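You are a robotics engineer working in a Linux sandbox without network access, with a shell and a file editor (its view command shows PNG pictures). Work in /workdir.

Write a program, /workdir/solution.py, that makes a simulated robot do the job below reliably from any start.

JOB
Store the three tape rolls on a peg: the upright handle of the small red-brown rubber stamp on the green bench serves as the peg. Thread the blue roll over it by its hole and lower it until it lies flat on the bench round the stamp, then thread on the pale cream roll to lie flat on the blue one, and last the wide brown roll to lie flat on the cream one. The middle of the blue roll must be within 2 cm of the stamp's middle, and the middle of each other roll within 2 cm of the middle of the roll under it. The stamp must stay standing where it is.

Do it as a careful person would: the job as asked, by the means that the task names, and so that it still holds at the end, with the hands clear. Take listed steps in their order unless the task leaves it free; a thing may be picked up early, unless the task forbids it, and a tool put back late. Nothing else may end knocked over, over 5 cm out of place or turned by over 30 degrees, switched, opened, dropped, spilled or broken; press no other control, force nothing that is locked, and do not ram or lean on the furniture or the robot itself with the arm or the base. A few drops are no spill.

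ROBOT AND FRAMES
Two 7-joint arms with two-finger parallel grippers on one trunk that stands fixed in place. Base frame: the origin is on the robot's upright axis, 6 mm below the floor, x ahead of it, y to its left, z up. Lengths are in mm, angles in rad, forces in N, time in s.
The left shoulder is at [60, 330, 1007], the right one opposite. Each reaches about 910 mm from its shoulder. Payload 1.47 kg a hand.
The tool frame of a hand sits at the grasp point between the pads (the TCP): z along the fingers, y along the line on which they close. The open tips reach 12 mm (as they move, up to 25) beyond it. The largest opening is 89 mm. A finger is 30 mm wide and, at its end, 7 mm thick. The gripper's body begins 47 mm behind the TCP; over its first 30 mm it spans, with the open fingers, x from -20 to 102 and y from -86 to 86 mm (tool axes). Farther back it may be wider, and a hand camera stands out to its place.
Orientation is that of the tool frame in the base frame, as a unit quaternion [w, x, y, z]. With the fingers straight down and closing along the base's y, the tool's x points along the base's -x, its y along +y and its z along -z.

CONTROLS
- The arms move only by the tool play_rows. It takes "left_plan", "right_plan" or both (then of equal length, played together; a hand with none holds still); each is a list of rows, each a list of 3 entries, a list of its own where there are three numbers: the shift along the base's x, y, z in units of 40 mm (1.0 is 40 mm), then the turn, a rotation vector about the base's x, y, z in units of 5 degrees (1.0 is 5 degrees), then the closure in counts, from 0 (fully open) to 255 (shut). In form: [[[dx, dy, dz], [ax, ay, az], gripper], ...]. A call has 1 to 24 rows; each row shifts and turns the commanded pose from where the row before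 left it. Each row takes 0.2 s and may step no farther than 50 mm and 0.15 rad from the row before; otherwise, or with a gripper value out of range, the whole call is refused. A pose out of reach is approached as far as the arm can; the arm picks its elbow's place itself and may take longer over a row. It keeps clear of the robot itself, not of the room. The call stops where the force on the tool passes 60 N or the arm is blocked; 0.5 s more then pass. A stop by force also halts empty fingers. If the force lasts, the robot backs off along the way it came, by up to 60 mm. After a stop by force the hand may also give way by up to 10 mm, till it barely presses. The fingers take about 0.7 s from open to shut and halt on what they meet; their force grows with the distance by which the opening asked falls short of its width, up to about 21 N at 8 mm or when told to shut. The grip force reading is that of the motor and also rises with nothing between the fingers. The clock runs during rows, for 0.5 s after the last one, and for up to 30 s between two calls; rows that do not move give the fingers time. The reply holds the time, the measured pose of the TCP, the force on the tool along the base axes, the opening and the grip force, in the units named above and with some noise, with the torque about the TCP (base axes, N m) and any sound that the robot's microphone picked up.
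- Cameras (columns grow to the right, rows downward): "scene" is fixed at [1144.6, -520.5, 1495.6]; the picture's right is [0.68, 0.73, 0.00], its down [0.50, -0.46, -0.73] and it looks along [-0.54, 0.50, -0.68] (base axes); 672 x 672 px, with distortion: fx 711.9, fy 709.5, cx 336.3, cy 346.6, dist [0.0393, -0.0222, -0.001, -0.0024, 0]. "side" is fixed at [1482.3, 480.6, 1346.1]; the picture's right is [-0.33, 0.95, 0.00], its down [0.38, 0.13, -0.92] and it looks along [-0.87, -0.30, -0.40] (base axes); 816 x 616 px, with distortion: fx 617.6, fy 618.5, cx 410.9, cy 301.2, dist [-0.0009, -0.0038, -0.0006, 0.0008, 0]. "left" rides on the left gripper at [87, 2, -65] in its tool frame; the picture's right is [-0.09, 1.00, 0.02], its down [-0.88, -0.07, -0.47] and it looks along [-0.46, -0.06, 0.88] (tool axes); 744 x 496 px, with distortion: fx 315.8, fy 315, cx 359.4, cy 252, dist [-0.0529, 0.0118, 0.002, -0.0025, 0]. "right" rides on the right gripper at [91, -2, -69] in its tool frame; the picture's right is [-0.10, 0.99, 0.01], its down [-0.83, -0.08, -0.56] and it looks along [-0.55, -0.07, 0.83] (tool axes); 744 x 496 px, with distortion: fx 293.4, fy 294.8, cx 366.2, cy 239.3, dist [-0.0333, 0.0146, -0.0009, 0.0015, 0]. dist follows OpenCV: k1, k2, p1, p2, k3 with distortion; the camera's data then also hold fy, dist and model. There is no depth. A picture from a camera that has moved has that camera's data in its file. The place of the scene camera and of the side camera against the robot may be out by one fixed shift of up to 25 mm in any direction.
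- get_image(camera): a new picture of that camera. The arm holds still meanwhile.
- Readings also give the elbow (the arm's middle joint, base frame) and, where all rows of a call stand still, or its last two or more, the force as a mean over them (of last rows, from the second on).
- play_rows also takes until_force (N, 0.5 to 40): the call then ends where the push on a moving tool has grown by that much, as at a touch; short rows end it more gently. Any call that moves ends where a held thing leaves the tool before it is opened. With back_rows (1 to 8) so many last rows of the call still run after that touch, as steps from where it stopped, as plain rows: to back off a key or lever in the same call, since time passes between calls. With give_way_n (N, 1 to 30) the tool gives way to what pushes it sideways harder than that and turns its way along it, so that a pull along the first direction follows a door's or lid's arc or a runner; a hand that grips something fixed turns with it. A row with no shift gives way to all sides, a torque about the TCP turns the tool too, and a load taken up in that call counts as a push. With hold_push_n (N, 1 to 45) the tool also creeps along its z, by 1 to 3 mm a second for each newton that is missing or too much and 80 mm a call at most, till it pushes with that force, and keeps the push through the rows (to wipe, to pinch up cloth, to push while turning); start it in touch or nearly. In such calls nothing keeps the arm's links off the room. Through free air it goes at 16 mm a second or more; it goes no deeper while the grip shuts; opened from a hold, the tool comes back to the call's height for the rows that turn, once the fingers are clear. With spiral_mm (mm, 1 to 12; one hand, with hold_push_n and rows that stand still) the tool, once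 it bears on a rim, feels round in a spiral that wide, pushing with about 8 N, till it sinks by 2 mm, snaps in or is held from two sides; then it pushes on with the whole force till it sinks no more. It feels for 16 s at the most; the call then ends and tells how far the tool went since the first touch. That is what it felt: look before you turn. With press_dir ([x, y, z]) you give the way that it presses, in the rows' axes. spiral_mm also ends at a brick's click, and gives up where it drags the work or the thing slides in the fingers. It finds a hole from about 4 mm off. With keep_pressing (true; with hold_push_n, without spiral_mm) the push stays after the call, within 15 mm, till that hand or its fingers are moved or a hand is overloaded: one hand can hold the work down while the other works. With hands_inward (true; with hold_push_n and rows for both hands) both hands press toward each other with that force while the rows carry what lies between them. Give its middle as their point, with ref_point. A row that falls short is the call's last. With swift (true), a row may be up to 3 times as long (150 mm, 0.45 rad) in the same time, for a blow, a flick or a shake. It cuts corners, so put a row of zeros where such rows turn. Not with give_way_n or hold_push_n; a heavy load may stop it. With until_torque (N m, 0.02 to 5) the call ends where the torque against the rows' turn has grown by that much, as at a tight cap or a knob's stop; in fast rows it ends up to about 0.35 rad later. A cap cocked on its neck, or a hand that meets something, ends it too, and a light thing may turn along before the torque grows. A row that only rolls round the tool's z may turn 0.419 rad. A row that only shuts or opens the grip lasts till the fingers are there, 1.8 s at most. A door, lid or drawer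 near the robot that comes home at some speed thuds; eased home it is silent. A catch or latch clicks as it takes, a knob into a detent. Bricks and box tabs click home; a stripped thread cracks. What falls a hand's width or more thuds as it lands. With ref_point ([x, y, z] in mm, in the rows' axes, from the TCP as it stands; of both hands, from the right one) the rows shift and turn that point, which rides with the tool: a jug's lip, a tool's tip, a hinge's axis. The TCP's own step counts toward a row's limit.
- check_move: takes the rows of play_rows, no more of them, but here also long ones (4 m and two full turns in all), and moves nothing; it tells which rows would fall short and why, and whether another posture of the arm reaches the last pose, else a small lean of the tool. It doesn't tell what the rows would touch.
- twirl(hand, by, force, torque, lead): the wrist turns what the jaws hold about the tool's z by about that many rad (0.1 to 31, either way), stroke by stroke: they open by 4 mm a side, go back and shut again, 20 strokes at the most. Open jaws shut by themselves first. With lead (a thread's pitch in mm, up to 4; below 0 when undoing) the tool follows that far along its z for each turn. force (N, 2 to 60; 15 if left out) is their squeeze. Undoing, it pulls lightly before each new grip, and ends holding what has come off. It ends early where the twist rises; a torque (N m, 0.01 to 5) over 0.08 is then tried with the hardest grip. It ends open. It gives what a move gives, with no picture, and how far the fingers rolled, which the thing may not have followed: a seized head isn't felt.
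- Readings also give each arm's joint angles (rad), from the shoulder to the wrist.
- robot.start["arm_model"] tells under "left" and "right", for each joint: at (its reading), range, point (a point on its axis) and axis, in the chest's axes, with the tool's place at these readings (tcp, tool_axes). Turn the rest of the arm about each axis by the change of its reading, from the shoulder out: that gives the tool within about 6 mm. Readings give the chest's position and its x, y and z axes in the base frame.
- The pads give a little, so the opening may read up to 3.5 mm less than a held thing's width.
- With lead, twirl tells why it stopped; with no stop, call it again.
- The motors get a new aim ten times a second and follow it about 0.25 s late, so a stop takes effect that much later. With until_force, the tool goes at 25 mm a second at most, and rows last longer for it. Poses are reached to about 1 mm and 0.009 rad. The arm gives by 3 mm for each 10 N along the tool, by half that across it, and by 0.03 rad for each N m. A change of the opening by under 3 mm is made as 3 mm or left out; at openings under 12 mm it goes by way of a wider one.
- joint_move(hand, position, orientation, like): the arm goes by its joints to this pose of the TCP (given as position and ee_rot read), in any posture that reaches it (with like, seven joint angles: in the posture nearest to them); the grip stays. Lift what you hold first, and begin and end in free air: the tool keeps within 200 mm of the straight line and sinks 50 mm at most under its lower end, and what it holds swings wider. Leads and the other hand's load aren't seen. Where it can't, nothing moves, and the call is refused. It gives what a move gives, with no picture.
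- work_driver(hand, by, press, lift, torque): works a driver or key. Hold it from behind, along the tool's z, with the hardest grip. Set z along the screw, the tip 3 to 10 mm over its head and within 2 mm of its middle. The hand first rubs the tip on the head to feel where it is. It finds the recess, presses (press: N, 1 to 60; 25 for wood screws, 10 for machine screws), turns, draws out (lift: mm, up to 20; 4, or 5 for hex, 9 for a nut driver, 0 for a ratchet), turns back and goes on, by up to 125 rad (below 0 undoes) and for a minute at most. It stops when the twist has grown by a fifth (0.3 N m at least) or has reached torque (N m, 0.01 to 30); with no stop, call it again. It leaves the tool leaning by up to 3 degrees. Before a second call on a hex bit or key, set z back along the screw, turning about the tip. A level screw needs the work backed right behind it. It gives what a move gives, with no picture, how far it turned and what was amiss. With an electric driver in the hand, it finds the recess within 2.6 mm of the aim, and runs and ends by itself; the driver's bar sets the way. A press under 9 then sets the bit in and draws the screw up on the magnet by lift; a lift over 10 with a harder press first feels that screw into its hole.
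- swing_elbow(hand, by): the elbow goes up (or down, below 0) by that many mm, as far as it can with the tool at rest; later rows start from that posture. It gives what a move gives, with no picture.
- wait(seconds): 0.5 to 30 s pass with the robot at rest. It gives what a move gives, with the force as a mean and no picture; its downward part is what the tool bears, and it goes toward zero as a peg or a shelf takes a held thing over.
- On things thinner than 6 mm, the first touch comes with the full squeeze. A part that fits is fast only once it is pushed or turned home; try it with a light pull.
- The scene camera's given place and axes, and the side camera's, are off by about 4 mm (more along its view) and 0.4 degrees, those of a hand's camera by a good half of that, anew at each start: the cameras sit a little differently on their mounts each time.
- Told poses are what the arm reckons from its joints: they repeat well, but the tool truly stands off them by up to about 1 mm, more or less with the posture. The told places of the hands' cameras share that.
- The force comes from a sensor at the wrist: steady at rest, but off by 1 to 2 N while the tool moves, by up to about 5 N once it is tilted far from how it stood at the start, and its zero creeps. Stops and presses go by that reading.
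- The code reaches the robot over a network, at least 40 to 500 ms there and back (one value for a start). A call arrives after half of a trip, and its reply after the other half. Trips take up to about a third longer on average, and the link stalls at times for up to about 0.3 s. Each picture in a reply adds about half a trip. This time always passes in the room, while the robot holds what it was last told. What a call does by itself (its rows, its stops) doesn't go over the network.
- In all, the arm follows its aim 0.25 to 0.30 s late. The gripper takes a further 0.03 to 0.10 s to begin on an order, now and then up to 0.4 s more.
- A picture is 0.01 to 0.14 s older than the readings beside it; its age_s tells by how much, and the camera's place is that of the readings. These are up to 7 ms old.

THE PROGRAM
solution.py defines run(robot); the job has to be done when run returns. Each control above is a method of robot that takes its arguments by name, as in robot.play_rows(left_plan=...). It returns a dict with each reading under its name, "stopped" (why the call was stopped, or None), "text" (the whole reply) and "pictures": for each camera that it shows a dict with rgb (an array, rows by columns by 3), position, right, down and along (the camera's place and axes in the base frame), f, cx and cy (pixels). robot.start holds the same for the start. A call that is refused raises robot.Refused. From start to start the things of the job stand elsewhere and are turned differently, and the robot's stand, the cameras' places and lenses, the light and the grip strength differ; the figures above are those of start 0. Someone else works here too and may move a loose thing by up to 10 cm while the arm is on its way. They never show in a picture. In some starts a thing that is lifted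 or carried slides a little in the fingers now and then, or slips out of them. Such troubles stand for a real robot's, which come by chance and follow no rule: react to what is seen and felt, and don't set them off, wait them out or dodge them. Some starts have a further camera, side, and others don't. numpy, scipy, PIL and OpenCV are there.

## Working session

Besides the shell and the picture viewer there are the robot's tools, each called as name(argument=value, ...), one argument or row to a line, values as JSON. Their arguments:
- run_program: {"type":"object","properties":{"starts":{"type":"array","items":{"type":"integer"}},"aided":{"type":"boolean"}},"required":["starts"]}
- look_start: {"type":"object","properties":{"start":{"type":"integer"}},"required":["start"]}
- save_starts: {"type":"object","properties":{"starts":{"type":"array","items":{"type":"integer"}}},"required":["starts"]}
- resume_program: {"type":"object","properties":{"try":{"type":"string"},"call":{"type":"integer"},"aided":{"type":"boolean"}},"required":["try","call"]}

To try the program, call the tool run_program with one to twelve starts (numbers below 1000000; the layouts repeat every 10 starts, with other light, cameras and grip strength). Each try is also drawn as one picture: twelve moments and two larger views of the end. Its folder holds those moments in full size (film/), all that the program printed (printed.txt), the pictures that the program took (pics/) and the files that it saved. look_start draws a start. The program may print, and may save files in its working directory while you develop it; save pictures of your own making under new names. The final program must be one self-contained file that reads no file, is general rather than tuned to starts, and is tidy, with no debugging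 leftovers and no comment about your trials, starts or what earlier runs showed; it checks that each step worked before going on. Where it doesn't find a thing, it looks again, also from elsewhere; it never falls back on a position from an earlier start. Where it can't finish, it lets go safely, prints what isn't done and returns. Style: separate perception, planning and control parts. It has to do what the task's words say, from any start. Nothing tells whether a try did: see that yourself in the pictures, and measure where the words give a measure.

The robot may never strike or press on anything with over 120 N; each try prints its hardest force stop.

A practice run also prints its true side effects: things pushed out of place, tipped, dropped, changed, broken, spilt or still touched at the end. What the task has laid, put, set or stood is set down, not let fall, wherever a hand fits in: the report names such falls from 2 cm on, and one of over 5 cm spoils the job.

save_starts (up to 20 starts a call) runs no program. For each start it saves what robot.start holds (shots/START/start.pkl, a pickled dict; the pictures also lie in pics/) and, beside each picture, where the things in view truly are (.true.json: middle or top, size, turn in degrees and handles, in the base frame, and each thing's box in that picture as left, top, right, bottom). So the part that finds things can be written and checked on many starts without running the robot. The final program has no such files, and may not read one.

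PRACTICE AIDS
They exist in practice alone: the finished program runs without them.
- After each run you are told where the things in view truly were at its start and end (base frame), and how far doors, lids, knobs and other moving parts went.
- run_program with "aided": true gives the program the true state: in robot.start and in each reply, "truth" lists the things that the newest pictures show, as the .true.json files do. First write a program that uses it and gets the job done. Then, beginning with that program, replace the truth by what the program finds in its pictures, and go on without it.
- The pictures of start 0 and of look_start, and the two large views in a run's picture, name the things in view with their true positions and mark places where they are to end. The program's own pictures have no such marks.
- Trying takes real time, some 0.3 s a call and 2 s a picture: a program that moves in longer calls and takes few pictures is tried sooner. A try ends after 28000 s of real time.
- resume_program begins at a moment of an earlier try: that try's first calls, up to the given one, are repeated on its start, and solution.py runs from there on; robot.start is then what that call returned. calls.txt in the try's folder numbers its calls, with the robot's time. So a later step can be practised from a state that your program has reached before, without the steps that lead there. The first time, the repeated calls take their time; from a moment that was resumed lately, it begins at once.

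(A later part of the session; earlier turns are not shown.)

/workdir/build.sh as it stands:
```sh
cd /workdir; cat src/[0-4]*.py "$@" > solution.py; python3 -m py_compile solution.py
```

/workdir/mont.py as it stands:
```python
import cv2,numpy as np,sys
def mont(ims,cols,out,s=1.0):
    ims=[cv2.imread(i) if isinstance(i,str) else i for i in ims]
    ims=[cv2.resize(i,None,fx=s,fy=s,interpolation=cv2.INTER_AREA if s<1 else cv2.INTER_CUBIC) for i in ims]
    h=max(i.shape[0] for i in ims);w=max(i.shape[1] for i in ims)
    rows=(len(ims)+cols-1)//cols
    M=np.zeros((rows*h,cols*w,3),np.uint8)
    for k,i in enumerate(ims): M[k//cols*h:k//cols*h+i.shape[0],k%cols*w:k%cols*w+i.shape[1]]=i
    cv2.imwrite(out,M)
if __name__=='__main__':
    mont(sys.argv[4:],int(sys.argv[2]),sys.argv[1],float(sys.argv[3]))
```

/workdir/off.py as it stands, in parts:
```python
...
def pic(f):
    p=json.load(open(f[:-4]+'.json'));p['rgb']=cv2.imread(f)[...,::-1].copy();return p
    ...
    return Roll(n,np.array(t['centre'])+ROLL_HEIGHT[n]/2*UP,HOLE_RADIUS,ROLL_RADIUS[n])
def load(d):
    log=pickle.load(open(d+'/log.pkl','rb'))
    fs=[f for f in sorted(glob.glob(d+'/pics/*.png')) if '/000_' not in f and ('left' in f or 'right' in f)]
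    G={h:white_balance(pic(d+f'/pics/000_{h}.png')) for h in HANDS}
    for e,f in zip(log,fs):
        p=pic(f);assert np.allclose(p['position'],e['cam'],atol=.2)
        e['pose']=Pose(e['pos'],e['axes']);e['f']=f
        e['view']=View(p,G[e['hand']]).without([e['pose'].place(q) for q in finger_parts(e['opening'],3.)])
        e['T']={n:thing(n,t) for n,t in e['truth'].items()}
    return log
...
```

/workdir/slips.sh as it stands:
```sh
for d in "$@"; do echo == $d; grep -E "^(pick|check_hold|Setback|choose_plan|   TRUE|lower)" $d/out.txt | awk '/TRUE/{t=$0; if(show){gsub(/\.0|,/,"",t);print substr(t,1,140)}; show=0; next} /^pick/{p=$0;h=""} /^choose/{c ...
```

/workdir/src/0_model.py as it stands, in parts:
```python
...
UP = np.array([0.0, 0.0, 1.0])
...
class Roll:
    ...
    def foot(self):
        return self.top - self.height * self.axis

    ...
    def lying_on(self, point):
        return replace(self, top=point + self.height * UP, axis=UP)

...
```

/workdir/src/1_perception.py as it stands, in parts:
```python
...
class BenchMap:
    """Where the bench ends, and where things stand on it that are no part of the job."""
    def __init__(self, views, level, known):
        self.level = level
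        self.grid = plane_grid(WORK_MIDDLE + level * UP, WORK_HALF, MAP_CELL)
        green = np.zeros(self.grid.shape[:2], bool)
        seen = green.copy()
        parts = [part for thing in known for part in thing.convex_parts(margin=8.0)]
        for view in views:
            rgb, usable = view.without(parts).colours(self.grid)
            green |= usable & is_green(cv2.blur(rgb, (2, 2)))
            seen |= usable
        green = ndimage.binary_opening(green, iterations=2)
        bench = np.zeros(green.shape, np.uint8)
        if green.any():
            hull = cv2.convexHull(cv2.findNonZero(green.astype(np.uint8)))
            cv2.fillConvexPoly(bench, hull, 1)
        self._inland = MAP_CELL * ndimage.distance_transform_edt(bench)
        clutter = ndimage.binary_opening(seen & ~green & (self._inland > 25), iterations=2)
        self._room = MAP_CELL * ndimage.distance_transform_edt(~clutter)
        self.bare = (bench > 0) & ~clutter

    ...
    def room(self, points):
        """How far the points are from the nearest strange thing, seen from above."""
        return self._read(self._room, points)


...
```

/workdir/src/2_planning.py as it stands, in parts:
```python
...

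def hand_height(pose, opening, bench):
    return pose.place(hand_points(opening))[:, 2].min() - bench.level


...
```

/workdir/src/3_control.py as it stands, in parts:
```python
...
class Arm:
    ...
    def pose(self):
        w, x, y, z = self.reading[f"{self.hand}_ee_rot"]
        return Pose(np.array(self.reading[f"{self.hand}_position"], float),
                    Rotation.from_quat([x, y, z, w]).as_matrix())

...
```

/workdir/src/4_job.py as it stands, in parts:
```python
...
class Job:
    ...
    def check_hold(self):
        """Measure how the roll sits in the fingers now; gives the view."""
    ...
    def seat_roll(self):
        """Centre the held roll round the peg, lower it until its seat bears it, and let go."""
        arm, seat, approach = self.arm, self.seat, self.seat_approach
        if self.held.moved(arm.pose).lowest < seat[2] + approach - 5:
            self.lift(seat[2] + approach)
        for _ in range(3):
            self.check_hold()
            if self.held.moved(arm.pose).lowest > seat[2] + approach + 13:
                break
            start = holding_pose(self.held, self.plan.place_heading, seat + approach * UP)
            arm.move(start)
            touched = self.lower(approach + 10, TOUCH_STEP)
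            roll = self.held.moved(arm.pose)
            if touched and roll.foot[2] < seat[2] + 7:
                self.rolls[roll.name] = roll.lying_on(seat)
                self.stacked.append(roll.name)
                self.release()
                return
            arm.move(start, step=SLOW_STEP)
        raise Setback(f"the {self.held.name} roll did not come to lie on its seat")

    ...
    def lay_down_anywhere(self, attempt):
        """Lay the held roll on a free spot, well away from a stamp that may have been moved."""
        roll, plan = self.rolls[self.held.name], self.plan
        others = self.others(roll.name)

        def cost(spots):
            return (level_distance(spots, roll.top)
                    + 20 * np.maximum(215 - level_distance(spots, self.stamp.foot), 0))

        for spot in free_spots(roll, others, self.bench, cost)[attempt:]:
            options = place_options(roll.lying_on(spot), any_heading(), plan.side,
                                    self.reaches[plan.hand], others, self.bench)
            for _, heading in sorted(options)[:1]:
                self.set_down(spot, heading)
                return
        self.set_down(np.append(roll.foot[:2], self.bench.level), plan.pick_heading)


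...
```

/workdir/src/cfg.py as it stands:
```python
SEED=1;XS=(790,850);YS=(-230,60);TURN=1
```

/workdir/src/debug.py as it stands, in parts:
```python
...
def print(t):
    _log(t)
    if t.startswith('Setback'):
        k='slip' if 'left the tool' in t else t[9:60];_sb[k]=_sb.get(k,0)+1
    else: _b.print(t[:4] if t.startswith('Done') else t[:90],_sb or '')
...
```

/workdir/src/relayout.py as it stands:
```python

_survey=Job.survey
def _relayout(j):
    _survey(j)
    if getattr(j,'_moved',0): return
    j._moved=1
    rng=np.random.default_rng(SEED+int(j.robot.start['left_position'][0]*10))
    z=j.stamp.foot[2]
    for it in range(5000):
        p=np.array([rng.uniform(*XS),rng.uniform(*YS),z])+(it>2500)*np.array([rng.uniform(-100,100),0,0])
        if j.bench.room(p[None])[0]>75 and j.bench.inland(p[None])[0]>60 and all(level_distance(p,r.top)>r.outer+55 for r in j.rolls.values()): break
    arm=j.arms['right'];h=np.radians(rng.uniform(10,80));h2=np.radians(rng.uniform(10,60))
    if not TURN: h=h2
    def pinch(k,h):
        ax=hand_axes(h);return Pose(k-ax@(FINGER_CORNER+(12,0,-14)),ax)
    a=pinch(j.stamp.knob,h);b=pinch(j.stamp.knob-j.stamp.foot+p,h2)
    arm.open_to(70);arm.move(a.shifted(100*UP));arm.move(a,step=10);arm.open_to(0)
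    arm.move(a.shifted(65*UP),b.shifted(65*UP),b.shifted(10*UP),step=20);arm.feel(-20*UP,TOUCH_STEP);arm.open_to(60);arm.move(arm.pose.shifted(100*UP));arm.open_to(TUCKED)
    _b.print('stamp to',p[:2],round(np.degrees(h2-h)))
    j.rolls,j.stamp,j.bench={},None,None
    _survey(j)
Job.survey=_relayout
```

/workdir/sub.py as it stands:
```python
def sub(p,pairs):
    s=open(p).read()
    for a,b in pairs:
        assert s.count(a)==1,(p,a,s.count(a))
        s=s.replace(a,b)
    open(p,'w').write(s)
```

View /workdir/runs/022_start34/film.png

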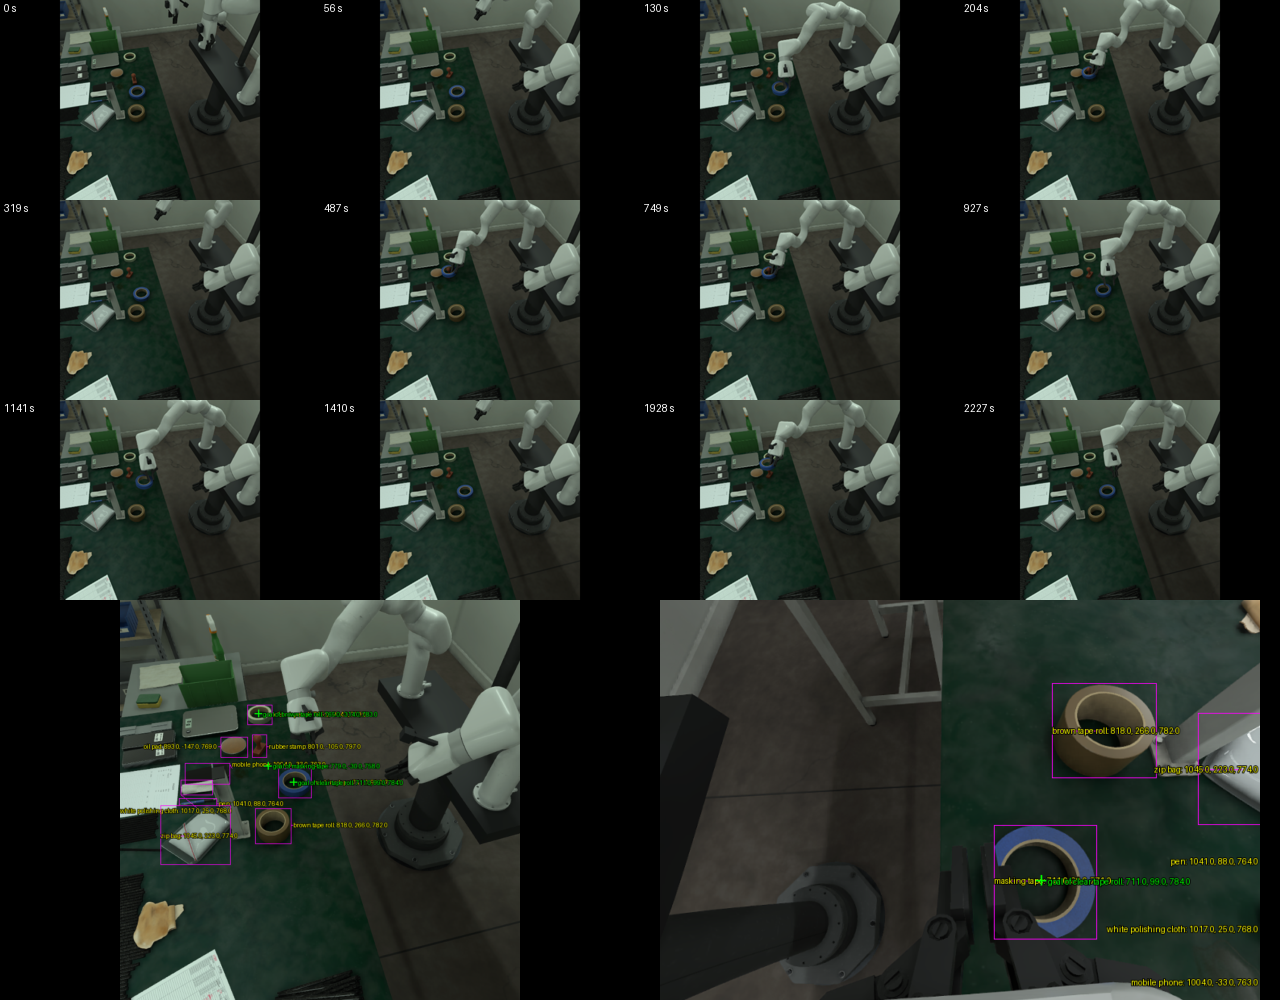

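```bash
cd /workdir && cat > t15.py <<'E'
from off import *
from mont import mont
L=load('runs/022_start34')
print([(i,e['tag'][:9]) for i,e in enumerate(L[:20])])
T=L[3]['T'];z=T['stamp'].foot[2]
B=BenchMap([e['view'] for e in L[:4]],z,list(T.values()))
print(B.room(np.array([[804.,-103,z],[893,-147,z]])))
m=np.dstack([B.bare*120+np.minimum(B._room,60)*2]*3).astype(np.uint8)[::-1,::-1]
m=cv2.resize(m,None,fx=2.9,fy=2.9,interpolation=cv2.INTER_NEAREST)
mont([L[9]['f'],L[16]['f'],m,L[1]['f']],2,'v/a.png',.85)
E
python3 t15.py
```

```text
Traceback (most recent call last):
  File "/workdir/t15.py", line 3, in <module>
    L=load('runs/022_start34')
  File "/workdir/off.py", line 14, in load
    p=pic(f);assert np.allclose(p['position'],e['cam'],atol=.2)
                    ~~~~~~~~~~~^^^^^^^^^^^^^^^^^^^^^^^^^^^^^^^^
AssertionError
```

View /workdir/v/a.png

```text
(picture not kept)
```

```bash
cd /workdir && python3 - <<'E'
from sub import sub
sub('off.py',[("sorted(glob.glob(d+'/pics/*.png')) if","sorted(glob.glob(d+'/pics/*.png'),key=lambda f:int(f.split('/')[-1].split('_')[0])) if"),
("def load(d):\n    log=pickle.load(open(d+'/log.pkl','rb'))","def load(d,n=None):\n    log=pickle.load(open(d+'/log.pkl','rb'))[:n]"),
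("    for e,f in zip(log,fs):\n        p=pic(f);assert np.allclose(p['position'],e['cam'],atol=.2)\n",
 "    fs=iter(fs)\n    for e in log:\n        f=next(f for f in fs if np.allclose(json.load(open(f[:-4]+'.json'))['position'],e['cam'],atol=.2));p=pic(f)\n")])
E
sed -i "s/load('runs\/022_start34')/load('runs\/022_start34',22)/" t15.py; rm v/a.png; python3 t15.py
```

```text
[(0, 'survey'), (1, 'survey'), (2, 'survey'), (3, 'survey'), (4, 'survey'), (5, 'survey'), (6, 'survey'), (7, 'survey'), (8, 'inspect_s'), (9, 'inspect_s'), (10, 'inspect_r'), (11, 'inspect_r'), (12, 'inspect_r'), (13, 'check_hol'), (14, 'check_hol'), (15, 'check_hol'), (16, 'check_hol'), (17, 'check_hol'), (18, 'check_hol'), (19, 'survey')]
[73.39  0.  ]
```

View /workdir/v/a.png

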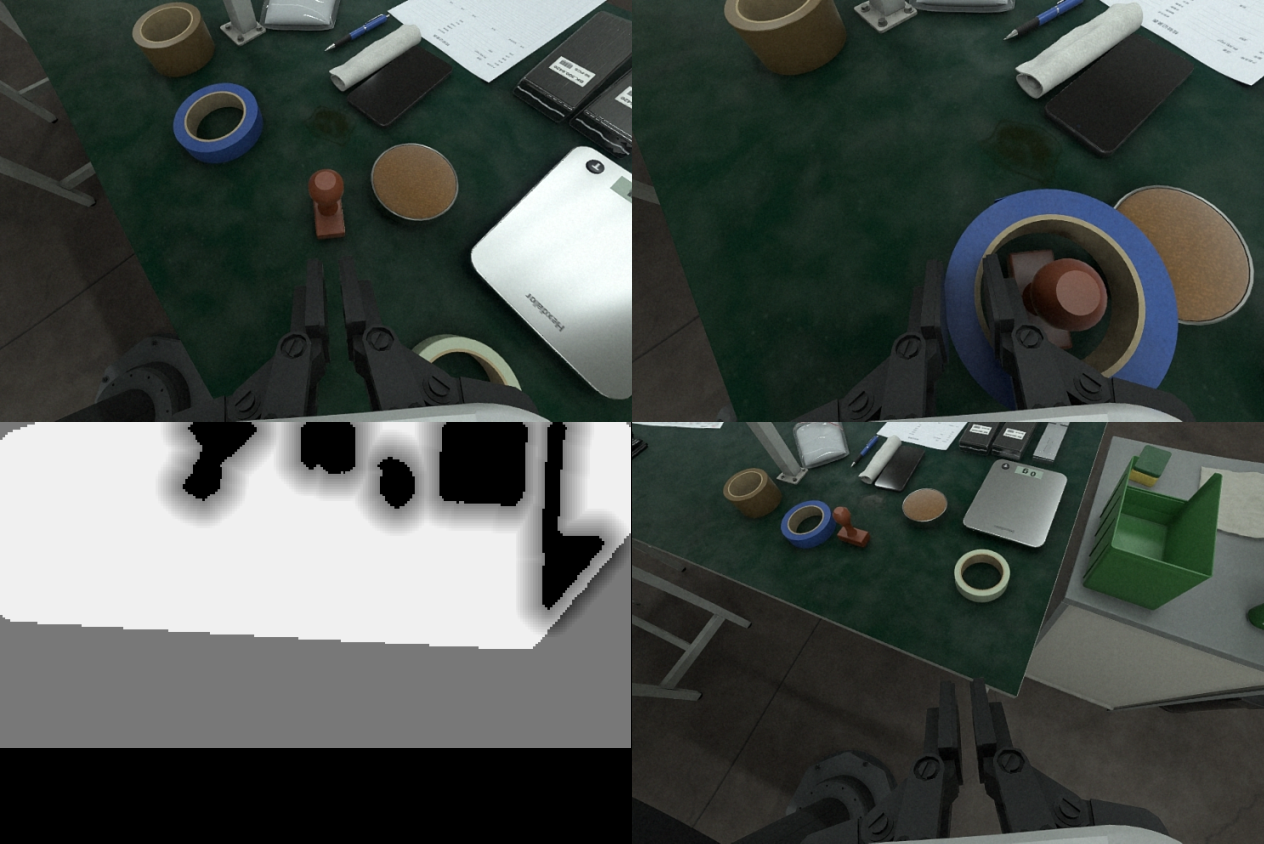

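```bash
cd /workdir && python3 - <<'E'
import glob,re
for d in sorted(glob.glob('runs/01[2-9]_*')+glob.glob('runs/02[012]_*')):
    n=0
    for l in open(d+'/out.txt'):
        m=re.match(r'lower \S+ True \[(.*)\]',l)
        if m:
            x,y,z=map(float,m.group(1).split())
            if abs(x)<8 and abs(y)<8 and z>6: n+=1;zz=z
    if n: print(d,n,zz)
from sub import sub
sub('src/1_perception.py',[
('''        if green.any():
            hull = cv2.convexHull(cv2.findNonZero(green.astype(np.uint8)))
            cv2.fillConvexPoly(bench, hull, 1)
''','''        patches, _ = ndimage.label(green)
        wide = green & (np.bincount(patches.ravel())[patches] > 0.08 * green.sum())
        if wide.any():
            cv2.fillConvexPoly(bench, cv2.convexHull(cv2.findNonZero(wide.astype(np.uint8))), 1)
''')])
sub('src/2_planning.py',[
('''def hand_height(pose, opening, bench):
''','''def seating_spots(seat, stamp):
    """Where to lower a roll, in turn: on the seat, then within the block's play in the hole."""
    offsets = [(0, 0), (0, 0), (2.5, 0), (-2.5, 0), (0, 5), (0, -5)]
    return seat + offsets @ stamp.pose.axes.T[:2]


def hand_height(pose, opening, bench):
''')])
sub('src/4_job.py',[
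('''        for _ in range(3):
            self.check_hold()
''','''        for spot in seating_spots(seat, self.stamp):
            self.check_hold()
'''),
('self.plan.place_heading, seat + approach * UP)','self.plan.place_heading, spot + approach * UP)'),
('roll.lying_on(seat)\n                self.stacked','roll.lying_on(spot)\n                self.stacked')])
E
python3 - <<'E'
import json,glob,numpy as np
for k in range(10):
    T={}
    for f in glob.glob(f'/workdir/shots/*{k}/pics/*.true.json'):
        j=json.load(open(f));j=j if isinstance(j,list) else j.get('things',j)
        T.update({t['name']:t for t in j})
    print(k,[n for n in T if 'strip' not in n],end=' ')
    if 'oil pad' in T: print(np.linalg.norm(np.subtract(T['oil pad']['centre'],T['rubber stamp']['centre'])[:2]))
    else: print()
E
echo "MOST_ROUNDS=6" >> src/cfg.py; sh build.sh src/debug.py src/cfg.py src/relayout.py
```

```text
runs/022_start34 66 18.8
0 ['masking tape', 'bench back', 'clear tape roll', 'brown tape roll', 'rubber stamp'] 
1 ['masking tape', 'bench back', 'clear tape roll', 'brown tape roll', 'rubber stamp'] 
2 ['masking tape', 'bench back', 'clear tape roll', 'brown tape roll', 'rubber stamp'] 
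3 ['masking tape', 'bench back', 'clear tape roll', 'brown tape roll', 'rubber stamp'] 
4 ['masking tape', 'bench back', 'clear tape roll', 'brown tape roll', 'rubber stamp'] 
5 ['masking tape', 'bench back', 'clear tape roll', 'brown tape roll', 'rubber stamp', 'kitchen scale', 'oil pad'] 291.8098696069069
6 ['masking tape', 'bench back', 'clear tape roll', 'brown tape roll', 'rubber stamp'] 
7 ['masking tape', 'bench back', 'clear tape roll', 'brown tape roll', 'rubber stamp'] 
8 ['masking tape', 'bench back', 'clear tape roll', 'brown tape roll', 'rubber stamp'] 
9 ['masking tape', 'bench back', 'clear tape roll', 'brown tape roll', 'rubber stamp'] 
```

run_program(
  starts=[34],
  aided=true,
)

```text
start 34: the program ran to its end; ended at 319 s after 185 calls; force stops 0; side effects: stamp was pushed out of place; stamp was to be left alone; picture: runs/023_start34/film.png
truly, at the start (base frame, mm): masking tape middle [780.0, 87.0, 771.0], turned -179.0 degrees; bench back top [734.0, 152.0, 758.0], turned 87.0 degrees; clear tape roll middle [765.0, -314.0, 770.0], turned 42.0 degrees; brown tape roll middle [818.0, 266.0, 782.0], turned 81.0 degrees; rubber stamp middle [779.0, -30.0, 797.0], turned 87.0 degrees
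truly, at the end (base frame, mm): masking tape middle [843.0, -56.0, 771.0], turned -172.0 degrees; bench back top [734.0, 152.0, 758.0], turned 87.0 degrees; clear tape roll middle [843.0, -57.0, 795.0], turned 73.0 degrees; brown tape roll middle [843.0, -61.0, 831.0], turned 91.0 degrees; rubber stamp middle [843.0, -58.0, 797.0], turned 86.0 degrees
truly, parts that move: kitchen scale tare button slides from 0 (shut) to 2 (open) mm: -0 at the start, -0 to -0 on the way, -0 at the end
stamp to [844.1 -56.9] -1
Done {'slip': 1}
```

```bash
cd /workdir && sh build.sh; grep -E "^(lower|Setback|choose)" runs/023_start34/out.txt | cut -c1-90 | head -24
```

```text
choose_plan True right -1 70 72 28.0 [843.6 -55.3 756.8]
lower 105.9 False [-0.4  0.5 31.9]
lower 110.4 True [ 1.1 -0.4 19.2]
lower 116.4 True [ 0.9 -0.5 19.3]
lower 124.5 True [ 0.1  2.8 -0.3]
choose_plan True right -1 20 50 28.0 [842.1 -56.4 783. ]
lower 179.2 False [-0.4 -0.  13.4]
lower 183.7 True [0.1 0.3 1.7]
choose_plan True left 1 -60 -50 28.0 [843.1 -55.9 805.7]
Setback: stopped in row 7 (left hand): the held thing left the tool; the commanded pose is
choose_plan True left 1 -60 -50 28.0 [841.1 -59.9 808.8]
lower 292.6 False [-0.1  0.4 13.2]
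lower 297.2 True [-0.1 -0.1  2.7]
```

```bash
cd /workdir && echo "SEED=2;XS=(560,680);YS=(-240,120);TURN=1;MOST_ROUNDS=9" > src/cfg.py; sed -i 's/h=np.radians(rng.uniform(10,80));h2=np.radians(rng.uniform(10,60))/h,h2=np.radians(rng.permutation([rng.uniform(0,30),rng.uniform(50,90)]))/' src/relayout.py; sh build.sh src/debug.py src/cfg.py src/relayout.py
```

```text
(no output)
```

run_program(
  starts=[1050,2161,11052,4383,12164,7616,8727,10949],
  aided=true,
)

```text
start 1050: the program ran to its end; ended at 285 s after 178 calls; force stops 0; side effects: stamp was pushed out of place; stamp was to be left alone; picture: runs/024_start1050/film.png
truly, at the start (base frame, mm): masking tape middle [735.0, 94.0, 778.0], turned -80.0 degrees; bench back top [649.0, 161.0, 766.0], turned 90.0 degrees; clear tape roll middle [693.0, -238.0, 778.0], turned 129.0 degrees; brown tape roll middle [595.0, 308.0, 790.0], turned 74.0 degrees; rubber stamp middle [673.0, -38.0, 805.0], turned 90.0 degrees
truly, at the end (base frame, mm): masking tape middle [587.0, -209.0, 778.0], turned -57.0 degrees; bench back top [649.0, 161.0, 766.0], turned 90.0 degrees; clear tape roll middle [588.0, -208.0, 803.0], turned 101.0 degrees; brown tape roll middle [588.0, -210.0, 839.0], turned 44.0 degrees; rubber stamp middle [586.0, -209.0, 805.0], turned 136.0 degrees
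truly, parts that move: kitchen scale tare button slides from 0 (shut) to 2 (open) mm: -0 at the start, -0 to -0 on the way, -0 at the end
stamp to [ 586.  -208.1] 45
Done

start 2161: the program ran to its end; ended at 235 s after 144 calls; force stops 0; side effects: stamp was pushed out of place; stamp was to be left alone; picture: runs/024_start2161/film.png
truly, at the start (base frame, mm): masking tape middle [585.0, 138.0, 780.0], turned 23.0 degrees; bench back top [645.0, 200.0, 768.0], turned 91.0 degrees; clear tape roll middle [717.0, -182.0, 780.0], turned 9.0 degrees; brown tape roll middle [632.0, 385.0, 792.0], turned -4.0 degrees; rubber stamp middle [707.0, 35.0, 807.0], turned 91.0 degrees
truly, at the end (base frame, mm): masking tape middle [672.0, 30.0, 780.0], turned 36.0 degrees; bench back top [645.0, 200.0, 768.0], turned 91.0 degrees; clear tape roll middle [671.0, 29.0, 805.0], turned 6.0 degrees; brown tape roll middle [671.0, 28.0, 841.0], turned -36.0 degrees; rubber stamp middle [672.0, 30.0, 807.0], turned 121.0 degrees
truly, parts that move: kitchen scale tare button slides from 0 (shut) to 2 (open) mm: -0 at the start, -0 to -0 on the way, -0 at the end
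stamp to [672.6  31.8] 30
Done

start 11052: the program ran to its end; ended at 235 s after 152 calls; force stops 0; side effects: stamp was pushed out of place; stamp was to be left alone; picture: runs/024_start11052/film.png
truly, at the start (base frame, mm): masking tape middle [817.0, 20.0, 773.0], turned -89.0 degrees; bench back top [729.0, 110.0, 760.0], turned 89.0 degrees; clear tape roll middle [701.0, -273.0, 772.0], turned -20.0 degrees; brown tape roll middle [720.0, 207.0, 784.0], turned 92.0 degrees; rubber stamp middle [754.0, -98.0, 799.0], turned 89.0 degrees
truly, at the end (base frame, mm): masking tape middle [662.0, -4.0, 773.0], turned -102.0 degrees; bench back top [729.0, 110.0, 760.0], turned 89.0 degrees; clear tape roll middle [657.0, -8.0, 797.0], turned 0.0 degrees; brown tape roll middle [660.0, -6.0, 833.0], turned 71.0 degrees; rubber stamp middle [660.0, -6.0, 799.0], turned 32.0 degrees
truly, parts that move: kitchen scale tare button slides from 0 (shut) to 2 (open) mm: -0 at the start, -0 to -0 on the way, -0 at the end
stamp to [659.7  -3.3] -57
Done

start 4383: the program ran to its end; ended at 248 s after 152 calls; force stops 0; side effects: stamp was pushed out of place; stamp was to be left alone; picture: runs/024_start4383/film.png
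truly, at the start (base frame, mm): masking tape middle [613.0, 155.0, 773.0], turned -104.0 degrees; bench back top [677.0, 103.0, 761.0], turned 87.0 degrees; clear tape roll middle [595.0, -242.0, 773.0], turned 54.0 degrees; brown tape roll middle [616.0, 314.0, 785.0], turned -105.0 degrees; rubber stamp middle [680.0, -54.0, 800.0], turned 87.0 degrees
truly, at the end (base frame, mm): masking tape middle [635.0, 19.0, 773.0], turned -174.0 degrees; bench back top [677.0, 103.0, 761.0], turned 87.0 degrees; clear tape roll middle [635.0, 19.0, 798.0], turned 66.0 degrees; brown tape roll middle [636.0, 18.0, 834.0], turned -123.0 degrees; rubber stamp middle [635.0, 19.0, 800.0], turned 11.0 degrees
truly, parts that move: kitchen scale tare button slides from 0 (shut) to 2 (open) mm: -0 at the start, -0 to -0 on the way, -0 at the end
stamp to [633.4  16.9] -76
Done

start 12164: the program ran to its end; ended at 422 s after 282 calls; force stops 0; side effects: stamp was pushed out of place; stamp was to be left alone; picture: runs/024_start12164/film.png
truly, at the start (base frame, mm): masking tape middle [780.0, 87.0, 771.0], turned -179.0 degrees; bench back top [734.0, 152.0, 758.0], turned 87.0 degrees; clear tape roll middle [765.0, -314.0, 770.0], turned 42.0 degrees; brown tape roll middle [818.0, 266.0, 782.0], turned 81.0 degrees; rubber stamp middle [779.0, -30.0, 797.0], turned 87.0 degrees
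truly, at the end (base frame, mm): masking tape middle [673.0, -200.0, 771.0], turned 137.0 degrees; bench back top [734.0, 152.0, 758.0], turned 87.0 degrees; clear tape roll middle [674.0, -201.0, 795.0], turned 90.0 degrees; brown tape roll middle [673.0, -201.0, 831.0], turned 53.0 degrees; rubber stamp middle [673.0, -200.0, 797.0], turned 43.0 degrees
truly, parts that move: kitchen scale tare button slides from 0 (shut) to 2 (open) mm: -0 at the start, -0 to -0 on the way, -0 at the end
stamp to [ 671.5 -202. ] -44
Done {'slip': 5}

start 7616: the program ran to its end; ended at 241 s after 152 calls; force stops 0; side effects: stamp was pushed out of place; stamp was to be left alone; picture: runs/024_start7616/film.png
truly, at the start (base frame, mm): masking tape middle [639.0, 155.0, 773.0], turned -95.0 degrees; bench back top [675.0, 61.0, 761.0], turned 86.0 degrees; clear tape roll middle [587.0, -285.0, 773.0], turned 73.0 degrees; brown tape roll middle [804.0, 243.0, 785.0], turned 35.0 degrees; rubber stamp middle [749.0, -183.0, 800.0], turned 86.0 degrees
truly, at the end (base frame, mm): masking tape middle [624.0, -45.0, 773.0], turned -69.0 degrees; bench back top [675.0, 61.0, 761.0], turned 86.0 degrees; clear tape roll middle [625.0, -44.0, 798.0], turned 90.0 degrees; brown tape roll middle [623.0, -46.0, 834.0], turned 6.0 degrees; rubber stamp middle [623.0, -45.0, 800.0], turned 150.0 degrees; kitchen scale middle [846.0, -416.0, 770.0], turned 48.0 degrees
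truly, parts that move: kitchen scale tare button slides from 0 (shut) to 2 (open) mm: -0 at the start, -0 to -0 on the way, -0 at the end
stamp to [623.4 -46.9] 64
Done

start 8727: the program ran to its end; ended at 295 s after 152 calls; force stops 0; side effects: stamp was pushed out of place; stamp was to be left alone; picture: runs/024_start8727/film.png
truly, at the start (base frame, mm): masking tape middle [713.0, 40.0, 766.0], turned 26.0 degrees; bench back top [731.0, 71.0, 753.0], turned 83.0 degrees; clear tape roll middle [610.0, -327.0, 765.0], turned 61.0 degrees; brown tape roll middle [743.0, 179.0, 777.0], turned 172.0 degrees; rubber stamp middle [744.0, -121.0, 792.0], turned 83.0 degrees
truly, at the end (base frame, mm): masking tape middle [656.0, -94.0, 766.0], turned -28.0 degrees; bench back top [731.0, 71.0, 753.0], turned 83.0 degrees; clear tape roll middle [655.0, -93.0, 790.0], turned 80.0 degrees; brown tape roll middle [655.0, -93.0, 826.0], turned 153.0 degrees; rubber stamp middle [654.0, -93.0, 792.0], turned 27.0 degrees
truly, parts that move: kitchen scale tare button slides from 0 (shut) to 2 (open) mm: -0 at the start, -0 to -0 on the way, -0 at the end
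stamp to [655.7 -97.2] -56
Done

start 10949: the program ran to its end; ended at 82 s after 54 calls; force stops 0; side effects: stamp tipped; stamp on the floor; stamp was pushed out of place; stamp was to be left alone; picture: runs/024_start10949/film.png
truly, at the start (base frame, mm): masking tape middle [800.0, 101.0, 780.0], turned -82.0 degrees; bench back top [743.0, 86.0, 767.0], turned 86.0 degrees; clear tape roll middle [729.0, -320.0, 779.0], turned -157.0 degrees; brown tape roll middle [704.0, 280.0, 791.0], turned 25.0 degrees; rubber stamp middle [675.0, -119.0, 806.0], turned 86.0 degrees
truly, at the end (base frame, mm): masking tape middle [800.0, 101.0, 780.0], turned -82.0 degrees; bench back top [743.0, 86.0, 767.0], turned 86.0 degrees; clear tape roll middle [729.0, -320.0, 779.0], turned -157.0 degrees; brown tape roll middle [704.0, 280.0, 791.0], turned 25.0 degrees; rubber stamp middle [454.0, 398.0, 23.0], turned 161.0 degrees
Not done: the stamp is not seen standing. Not on the peg: blue, cream, brown. {'slip': 1}
```

```bash
cd /workdir && sh build.sh
```

```text
(no output)
```

```bash
cd /workdir && sh slips.sh runs/024_start12164 runs/022_start3272 runs/022_start43 runs/022_start46 | cut -c1-130; sh slips.sh runs/022_start34 | grep -v TRUE | cut -c1-110; cat src/grip_test.py; grep -E "^(choose|lower|Setb)" runs/024_start1050/out.txt | cut -c1-80
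```

```text
== runs/024_start12164
right -1 70 43   stopped in row 5 (right hand): the held
   TRUE blue[778 93 771]t0 cream[765 -314 770]t0 brown[818 266 782]t0 stamp[673 -200 797]t0y43
right -1 70 44  | bl tilt1.6 20.8  stopped in row 4 (right hand): the held
   TRUE blue[763 56 771]t0 cream[765 -314 770]t0 brown[818 266 782]t0 stamp[673 -200 797]t0y43
right -1 80 43  | bl tilt1.6 20.4  stopped in row 4 (right hand): the held
   TRUE blue[755 38 771]t0 cream[765 -314 770]t0 brown[818 266 782]t0 stamp[673 -200 797]t0y43
left 1 -60 -90  | br tilt0.4 20.8  stopped in row 7 (left hand): the held 
   TRUE blue[673 -200 771]t0 cream[674 -201 795]t0 brown[786 157 782]t0 stamp[673 -200 797]t0y43
left 1 -70 -90  | br tilt0.6 20.8  stopped in row 4 (left hand): the held 
   TRUE blue[673 -200 771]t0 cream[674 -201 795]t0 brown[774 115 782]t0 stamp[673 -200 797]t0y43
== runs/022_start3272
right -1 60 60   stopped in row 6 (right hand): the held
   TRUE blue[791 -108 773]t0 cream[689 -262 772]t0 brown[720 207 784]t0 stamp[792 -108 799]t0y51
right -1 60 60   stopped in row 4 (right hand): the held
   TRUE blue[791 -108 773]t0 cream[685 -257 772]t0 brown[720 207 784]t0 stamp[792 -108 799]t0y51
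== runs/022_start43
   stopped in row 13 (right hand): the hel
   TRUE blue[613 154 773]t0 cream[595 -242 773]t0 brown[616 314 785]t0 stamp[759 -81 800]t0y74
left 1 -100 -80   stopped in row 6 (left hand): the held 
   TRUE blue[759 -81 773]t0 cream[581 -244 773]t0 brown[616 314 785]t0 stamp[759 -81 800]t0y74
== runs/022_start46
right -1 90 59   stopped in row 4 (right hand): the held
   TRUE blue[638 157 773]t0 cream[587 -285 773]t0 brown[804 243 785]t0 stamp[797 -116 800]t0y59
== runs/022_start34
right -1 70 53  | bl tilt0.8 20.8 | bl tilt0.3 20.8 L | bl tilt0.3 20.8 L | bl tilt0.6 20.8 L | bl tilt0.5 20.
right -1 80 53  | bl tilt0.6 20.8 | bl tilt0.4 20.8 L | bl tilt0.3 20.8 L | bl tilt0.2 20.4 L | bl tilt0.3 20.
right -1 80 53  | bl tilt0.8 20.4 | bl tilt0.2 20.4 L | bl tilt0.4 20.4 L | bl tilt0.4 20.4 L | bl tilt2.4 18.
right -1 80 53  | bl tilt0.6 20.8  stopped in row 6 (right hand): the held
right -1 80 53  | bl tilt0.7 20.8 | bl tilt0.4 20.8 L | bl tilt0.3 20.8 L | bl tilt0.2 20.8 L | bl tilt0.7 20.
right -1 90 53  | bl tilt0.7 20.8 | bl tilt0.1 20.8 L | bl tilt0.5 20.8 L | bl tilt0.2 20.8 L | bl tilt0.5 20.
right -1 90 52  | bl tilt0.7 21.2 | bl tilt0.3 21.2 L | bl tilt0.4 21.2 L | bl tilt0.1 20.8 L | bl tilt0.1 20.
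right -1 90 53  | bl tilt0.7 20.8 | bl tilt0.2 20.8 L | bl tilt0.1 20.8 L | bl tilt0.4 20.8 L | bl tilt0.1 20.
right -1 90 53  | bl tilt0.9 20.8 | bl tilt0.2 20.8 L | bl tilt0.2 20.8 L | bl tilt0.1 20.4 L | bl tilt0.6 20.
right -1 90 53  | bl tilt0.9 20.4 | bl tilt0.2 20.4 L | bl tilt0.0 19.9 L | bl tilt0.5 19.9 L | bl tilt0.7 19.
right -1 90 53  | bl tilt0.9 19.9  stopped in row 4 (right hand): the held
right -1 80 53   stopped in row 5 (right hand): the held
right -1 80 53  | bl tilt1.0 19.5 | bl tilt0.1 19.5 L | bl tilt0.1 19.5 L | bl tilt0.3 19.5 L | bl tilt1.1 18.
right -1 80 52  | bl tilt0.8 20.8 | bl tilt1.0 18.9 L | bl tilt0.5 18.9 L | bl tilt0.2 18.9 L | bl tilt0.6 18.
right -1 90 52  | bl tilt0.9 19.9 | bl tilt0.4 19.9 L | bl tilt0.5 19.9 L | bl tilt0.4 19.9 L | bl tilt0.2 19.
right -1 90 53  | bl tilt0.8 20.4 | bl tilt0.5 17.2 L | bl tilt0.6 17.2 L | bl tilt0.4 17.2 L | bl tilt0.3 17.
right -1 90 53   stopped in row 6 (right hand): the held
right -1 90 53  | bl tilt0.7 20.4 | bl tilt0.1 20.4 L | bl tilt0.1 20.4 L | bl tilt0.5 20.4 L | bl tilt0.3 20.
right -1 90 53   stopped in row 6 (right hand): the held
right -1 90 53  | bl tilt0.7 20.4 | bl tilt2.3 18.5 L | bl tilt0.3 18.5 L | bl tilt0.2 18.5 L | bl tilt0.5 18.
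right -1 90 53  | bl tilt0.6 20.8 | bl tilt0.2 20.8 L | bl tilt0.2 20.8 L | bl tilt0.3 20.8 L | bl tilt0.3 20.
right -1 90 52  | bl tilt1.7 18.1 | bl tilt0.2 18.1 L | bl tilt0.3 18.1 L | bl tilt0.4 18.1 L | bl tilt0.5 18.
right -1 90 52  | bl tilt0.6 20.8 | bl tilt0.2 20.8 L | bl tilt3.4@-132 19.5 L | bl tilt0.4 19.5 L | bl tilt0.
right -1 90 52  | bl tilt0.6 20.8 | bl tilt0.2 20.8 L | bl tilt3.4@-132 19.5 L | bl tilt0.4 19.5 L | bl tilt0.
right -1 90 53  | bl tilt0.7 20.8 | bl tilt0.2 20.8 L | bl tilt0.3 20.8 L | bl tilt0.2 20.8 L | bl tilt0.1 20.
right -1 90 53   stopped in row 5 (right hand): the held
right -1 90 53  | bl tilt0.9 20.8 | bl tilt0.1 20.8 L | bl tilt0.2 20.8 L | bl tilt0.5 20.8 L | bl tilt0.5 20.
right -1 90 53  | bl tilt0.8 21.2 | bl tilt0.3 21.2 L | bl tilt0.4 21.2 L | bl tilt0.3 20.8 L | bl tilt0.5 21.
right -1 90 53   stopped in row 6 (right hand): the held
right -1 90 53  | bl tilt0.8 21.2  stopped in row 4 (right hand): the held
right -1 80 53  | bl tilt0.8 19.5 | bl tilt0.3 19.5 L | bl tilt0.3 19.5 L | bl tilt0.4 19.1 L | bl tilt0.5 19.
def run(robot):
    global grip_depth
    np.set_printoptions(precision=1,suppress=True)
    arms={h:Arm(robot,h) for h in HANDS};reaches={h:Reach(robot.start,h) for h in HANDS}
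    def tr(r): return [t for t in r['truth'] if t['name']=='masking tape'][0]
    for h,a in arms.items(): a.move(Pose(reaches[h].station(400,0,0).position+30*UP,a.pose.axes))
    for h,a in arms.items():
        a.closure=230;a.move(reaches[h].station(450,0,100,LEAN/2));a.move(reaches[h].station(450,70,45))
    a=arms['right'];hd=np.radians(90)
    for d in (18,18,14,21):
        grip_depth=lambda r:d
        t=tr(a.reading);roll=Roll('blue',np.array([*t['centre'][:2],t['foot_top_z'][1]]),38,56)
        a.closure=110;hp=hover_pose(roll,hd,-1);a.move(hp.shifted(80*UP));a.move(hp);a.feel(-(HOVER+d)*UP,5);a.open_to(0);p=a.pose
        print('depth',d,a.opening,a.reading['right_grasp_force'])
        try:
            for k in range(3):
                a.move(p.shifted(92*UP),20 if k==0 else 45);t=tr(a.reading);print(' up',t['centre'],t['tilt'],a.opening)
                a.move(p.shifted(8*UP),45)
            a.feel(-10*UP,2);a.open_to(45);a.move(hp)
        except Setback as e:
            print(' ',e,a.pose.position-p.position);a.reading=robot.wait(seconds=2)
choose_plan True right 1 30 30 28.0 [ 725.  -155.   763.4]
lower 89.6 False [137.9  53.1  18. ]
lower 92.2 True [138.2  53.    3.9]
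choose_plan True left 1 -70 311 28.0 [ 587.9 -211.   761.2]
lower 152.2 False [ 0.1 -0.2 32.4]
lower 157.9 True [ 0.4 -0.   1.1]
choose_plan True left -1 -60 -90 28.0 [ 586.1 -207.8  788.7]
lower 205.7 False [ 0.3  0.  14.6]
lower 209.4 True [ 0.7 -0.2  3.9]
choose_plan True left -1 -60 -90 28.0 [ 586.1 -208.3  812.1]
lower 261.1 False [ 0.5  0.1 14.2]
lower 265.0 True [ 0.1 -0.   2.6]
```

```bash
cd /workdir && sh build.sh && python3 - <<'E'
import ast,re,collections
src=open('solution.py').read();t=ast.parse(src)
used=collections.Counter(re.findall(r'[A-Za-z_]\w*',src))
names=set()
for n in ast.walk(t):
    if isinstance(n,(ast.FunctionDef,ast.ClassDef)): names.add(n.name)
    if isinstance(n,ast.Name) and isinstance(n.ctx,ast.Store): names.add(n.id)
    if isinstance(n,ast.Attribute) and isinstance(n.ctx,ast.Store): names.add(n.attr)
    if isinstance(n,ast.alias): names.add(n.asname or n.name)
print('once:',[n for n in names if used[n]<2])
for f in ast.walk(t):
    if isinstance(f,ast.FunctionDef):
        loads={n.id for n in ast.walk(f) if isinstance(n,ast.Name) and isinstance(n.ctx,ast.Load)}
        st={n.id for n in ast.walk(f) if isinstance(n,ast.Name) and isinstance(n.ctx,ast.Store)}|{a.arg for a in f.args.args}
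        u=st-loads-{'_','self'}
        if u: print(f.name,u)
        if f.end_lineno-f.lineno>30: print('long',f.name,f.end_lineno-f.lineno)
print(len(src.splitlines()),max(map(len,src.splitlines())))
E
grep -nEi "truth|open\(|pickle|debug|trial|todo|aided|sleep|\bstart ?[0-9]" solution.py; grep -n "print(" solution.py; sed -n '/^def fit_roll/,/^def measure_roll/p' solution.py
```

```text
once: ['run']
long fit_roll 44
1632 100
1223:                print(f"Setback: {setback}")
1587:                    print(f"Setback: {setback}")
1626:        print("Done: the blue, cream and brown rolls lie stacked round the stamp.")
1628:        print(f"Not done: {trouble}. Not on the peg: {', '.join(job.loose) or 'none'}.")
1632:            print(f"The hand could not be drawn clear: {setback}")
def fit_roll(views, guess, tilting=False, sizing=True, spans=(7.0, 4.0, 2.0, 1.2)):
    """Fit the rims; gives the roll and the share of the rims that agrees.

    A camera sits slightly askew, so its earlier places may swing a little about its last.
    """
    firm = 1e3
    size_weight = 0.5 if sizing and guess.tilt < FLAT else firm
    tilt_weight = 0.02 if tilting else firm
    weights = np.repeat([0.01, size_weight, tilt_weight, 1.5], [3, 2, 2, 3])
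    sideways = guess.radials(4)[:2] / guess.outer

    def changed(change):
        return replace(guess, top=guess.top + change[:3], inner=guess.inner + change[3],
                       outer=guess.outer + change[4],
                       axis=unit(guess.axis + change[5:7] @ sideways))

    def seen_from(view, change):
        roll, swing = changed(change), np.cross(change[7:], view.position - views[-1].position)
        return replace(roll, top=roll.top + 0.01 * swing)

    def misses(change, edges):
        result = []
        for view, (rays, (outer, lower), _) in zip(views, edges):
            roll = seen_from(view, change)
            middles = np.where(lower[:, None], roll.foot, roll.top) - view.position
            hits = rays * ((middles @ roll.axis) / (rays @ roll.axis))[:, None] - middles
            miss = np.linalg.norm(hits, axis=1) - np.where(outer, roll.outer, roll.inner)
            result.append(miss / view.pixel_size(roll.top))
        return result

    def residuals(change, edges, slack):
        return np.append(softened(np.hstack(misses(change, edges)), slack), weights * change)

    change = np.zeros(len(weights))
    for span in spans:
        edges = [rim_edges(view, seen_from(view, change), span) for view in views]
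        if sum(len(rays) for rays, _, _ in edges) < 50:
            return guess, 0.0
        change = least_squares(residuals, change, args=(edges, 0.4 * span), x_scale="jac",
                               max_nfev=25).x
        if max(abs(change[3:5])) > 6 or np.linalg.norm(change[:3]) > 60:
            return guess, 0.0
    share = min(np.sum(abs(miss) < 1.0) / max(sought, 60)
                for miss, (_, _, sought) in zip(misses(change, edges), edges))
    return changed(change), share


def measure_roll(views, guess):
```

```bash
cd /workdir && python3 - <<'E'
from sub import sub
sub('src/1_perception.py',[
('''    A camera sits slightly askew, so its earlier places may swing a little about its last.
''','''    The unknowns are the place, both radii, the tilt, and a slight swing of the camera's
    earlier places about its last one, since the camera sits a little askew.
''')])
E
sh build.sh && md5sum solution.py && tail -15 solution.py
```

```text
50186d249d2abf33e6195c8c21608273  solution.py
                return
        self.set_down(np.append(roll.foot[:2], self.bench.level), plan.pick_heading)


def run(robot):
    job = Job(robot)
    try:
        job.do()
        print("Done: the blue, cream and brown rolls lie stacked round the stamp.")
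    except Exception as trouble:  # whatever it is, end with the hands empty and clear
        print(f"Not done: {trouble}. Not on the peg: {', '.join(job.loose) or 'none'}.")
        try:
            job.let_go()
        except (Setback, robot.Refused) as setback:
            print(f"The hand could not be drawn clear: {setback}")
```

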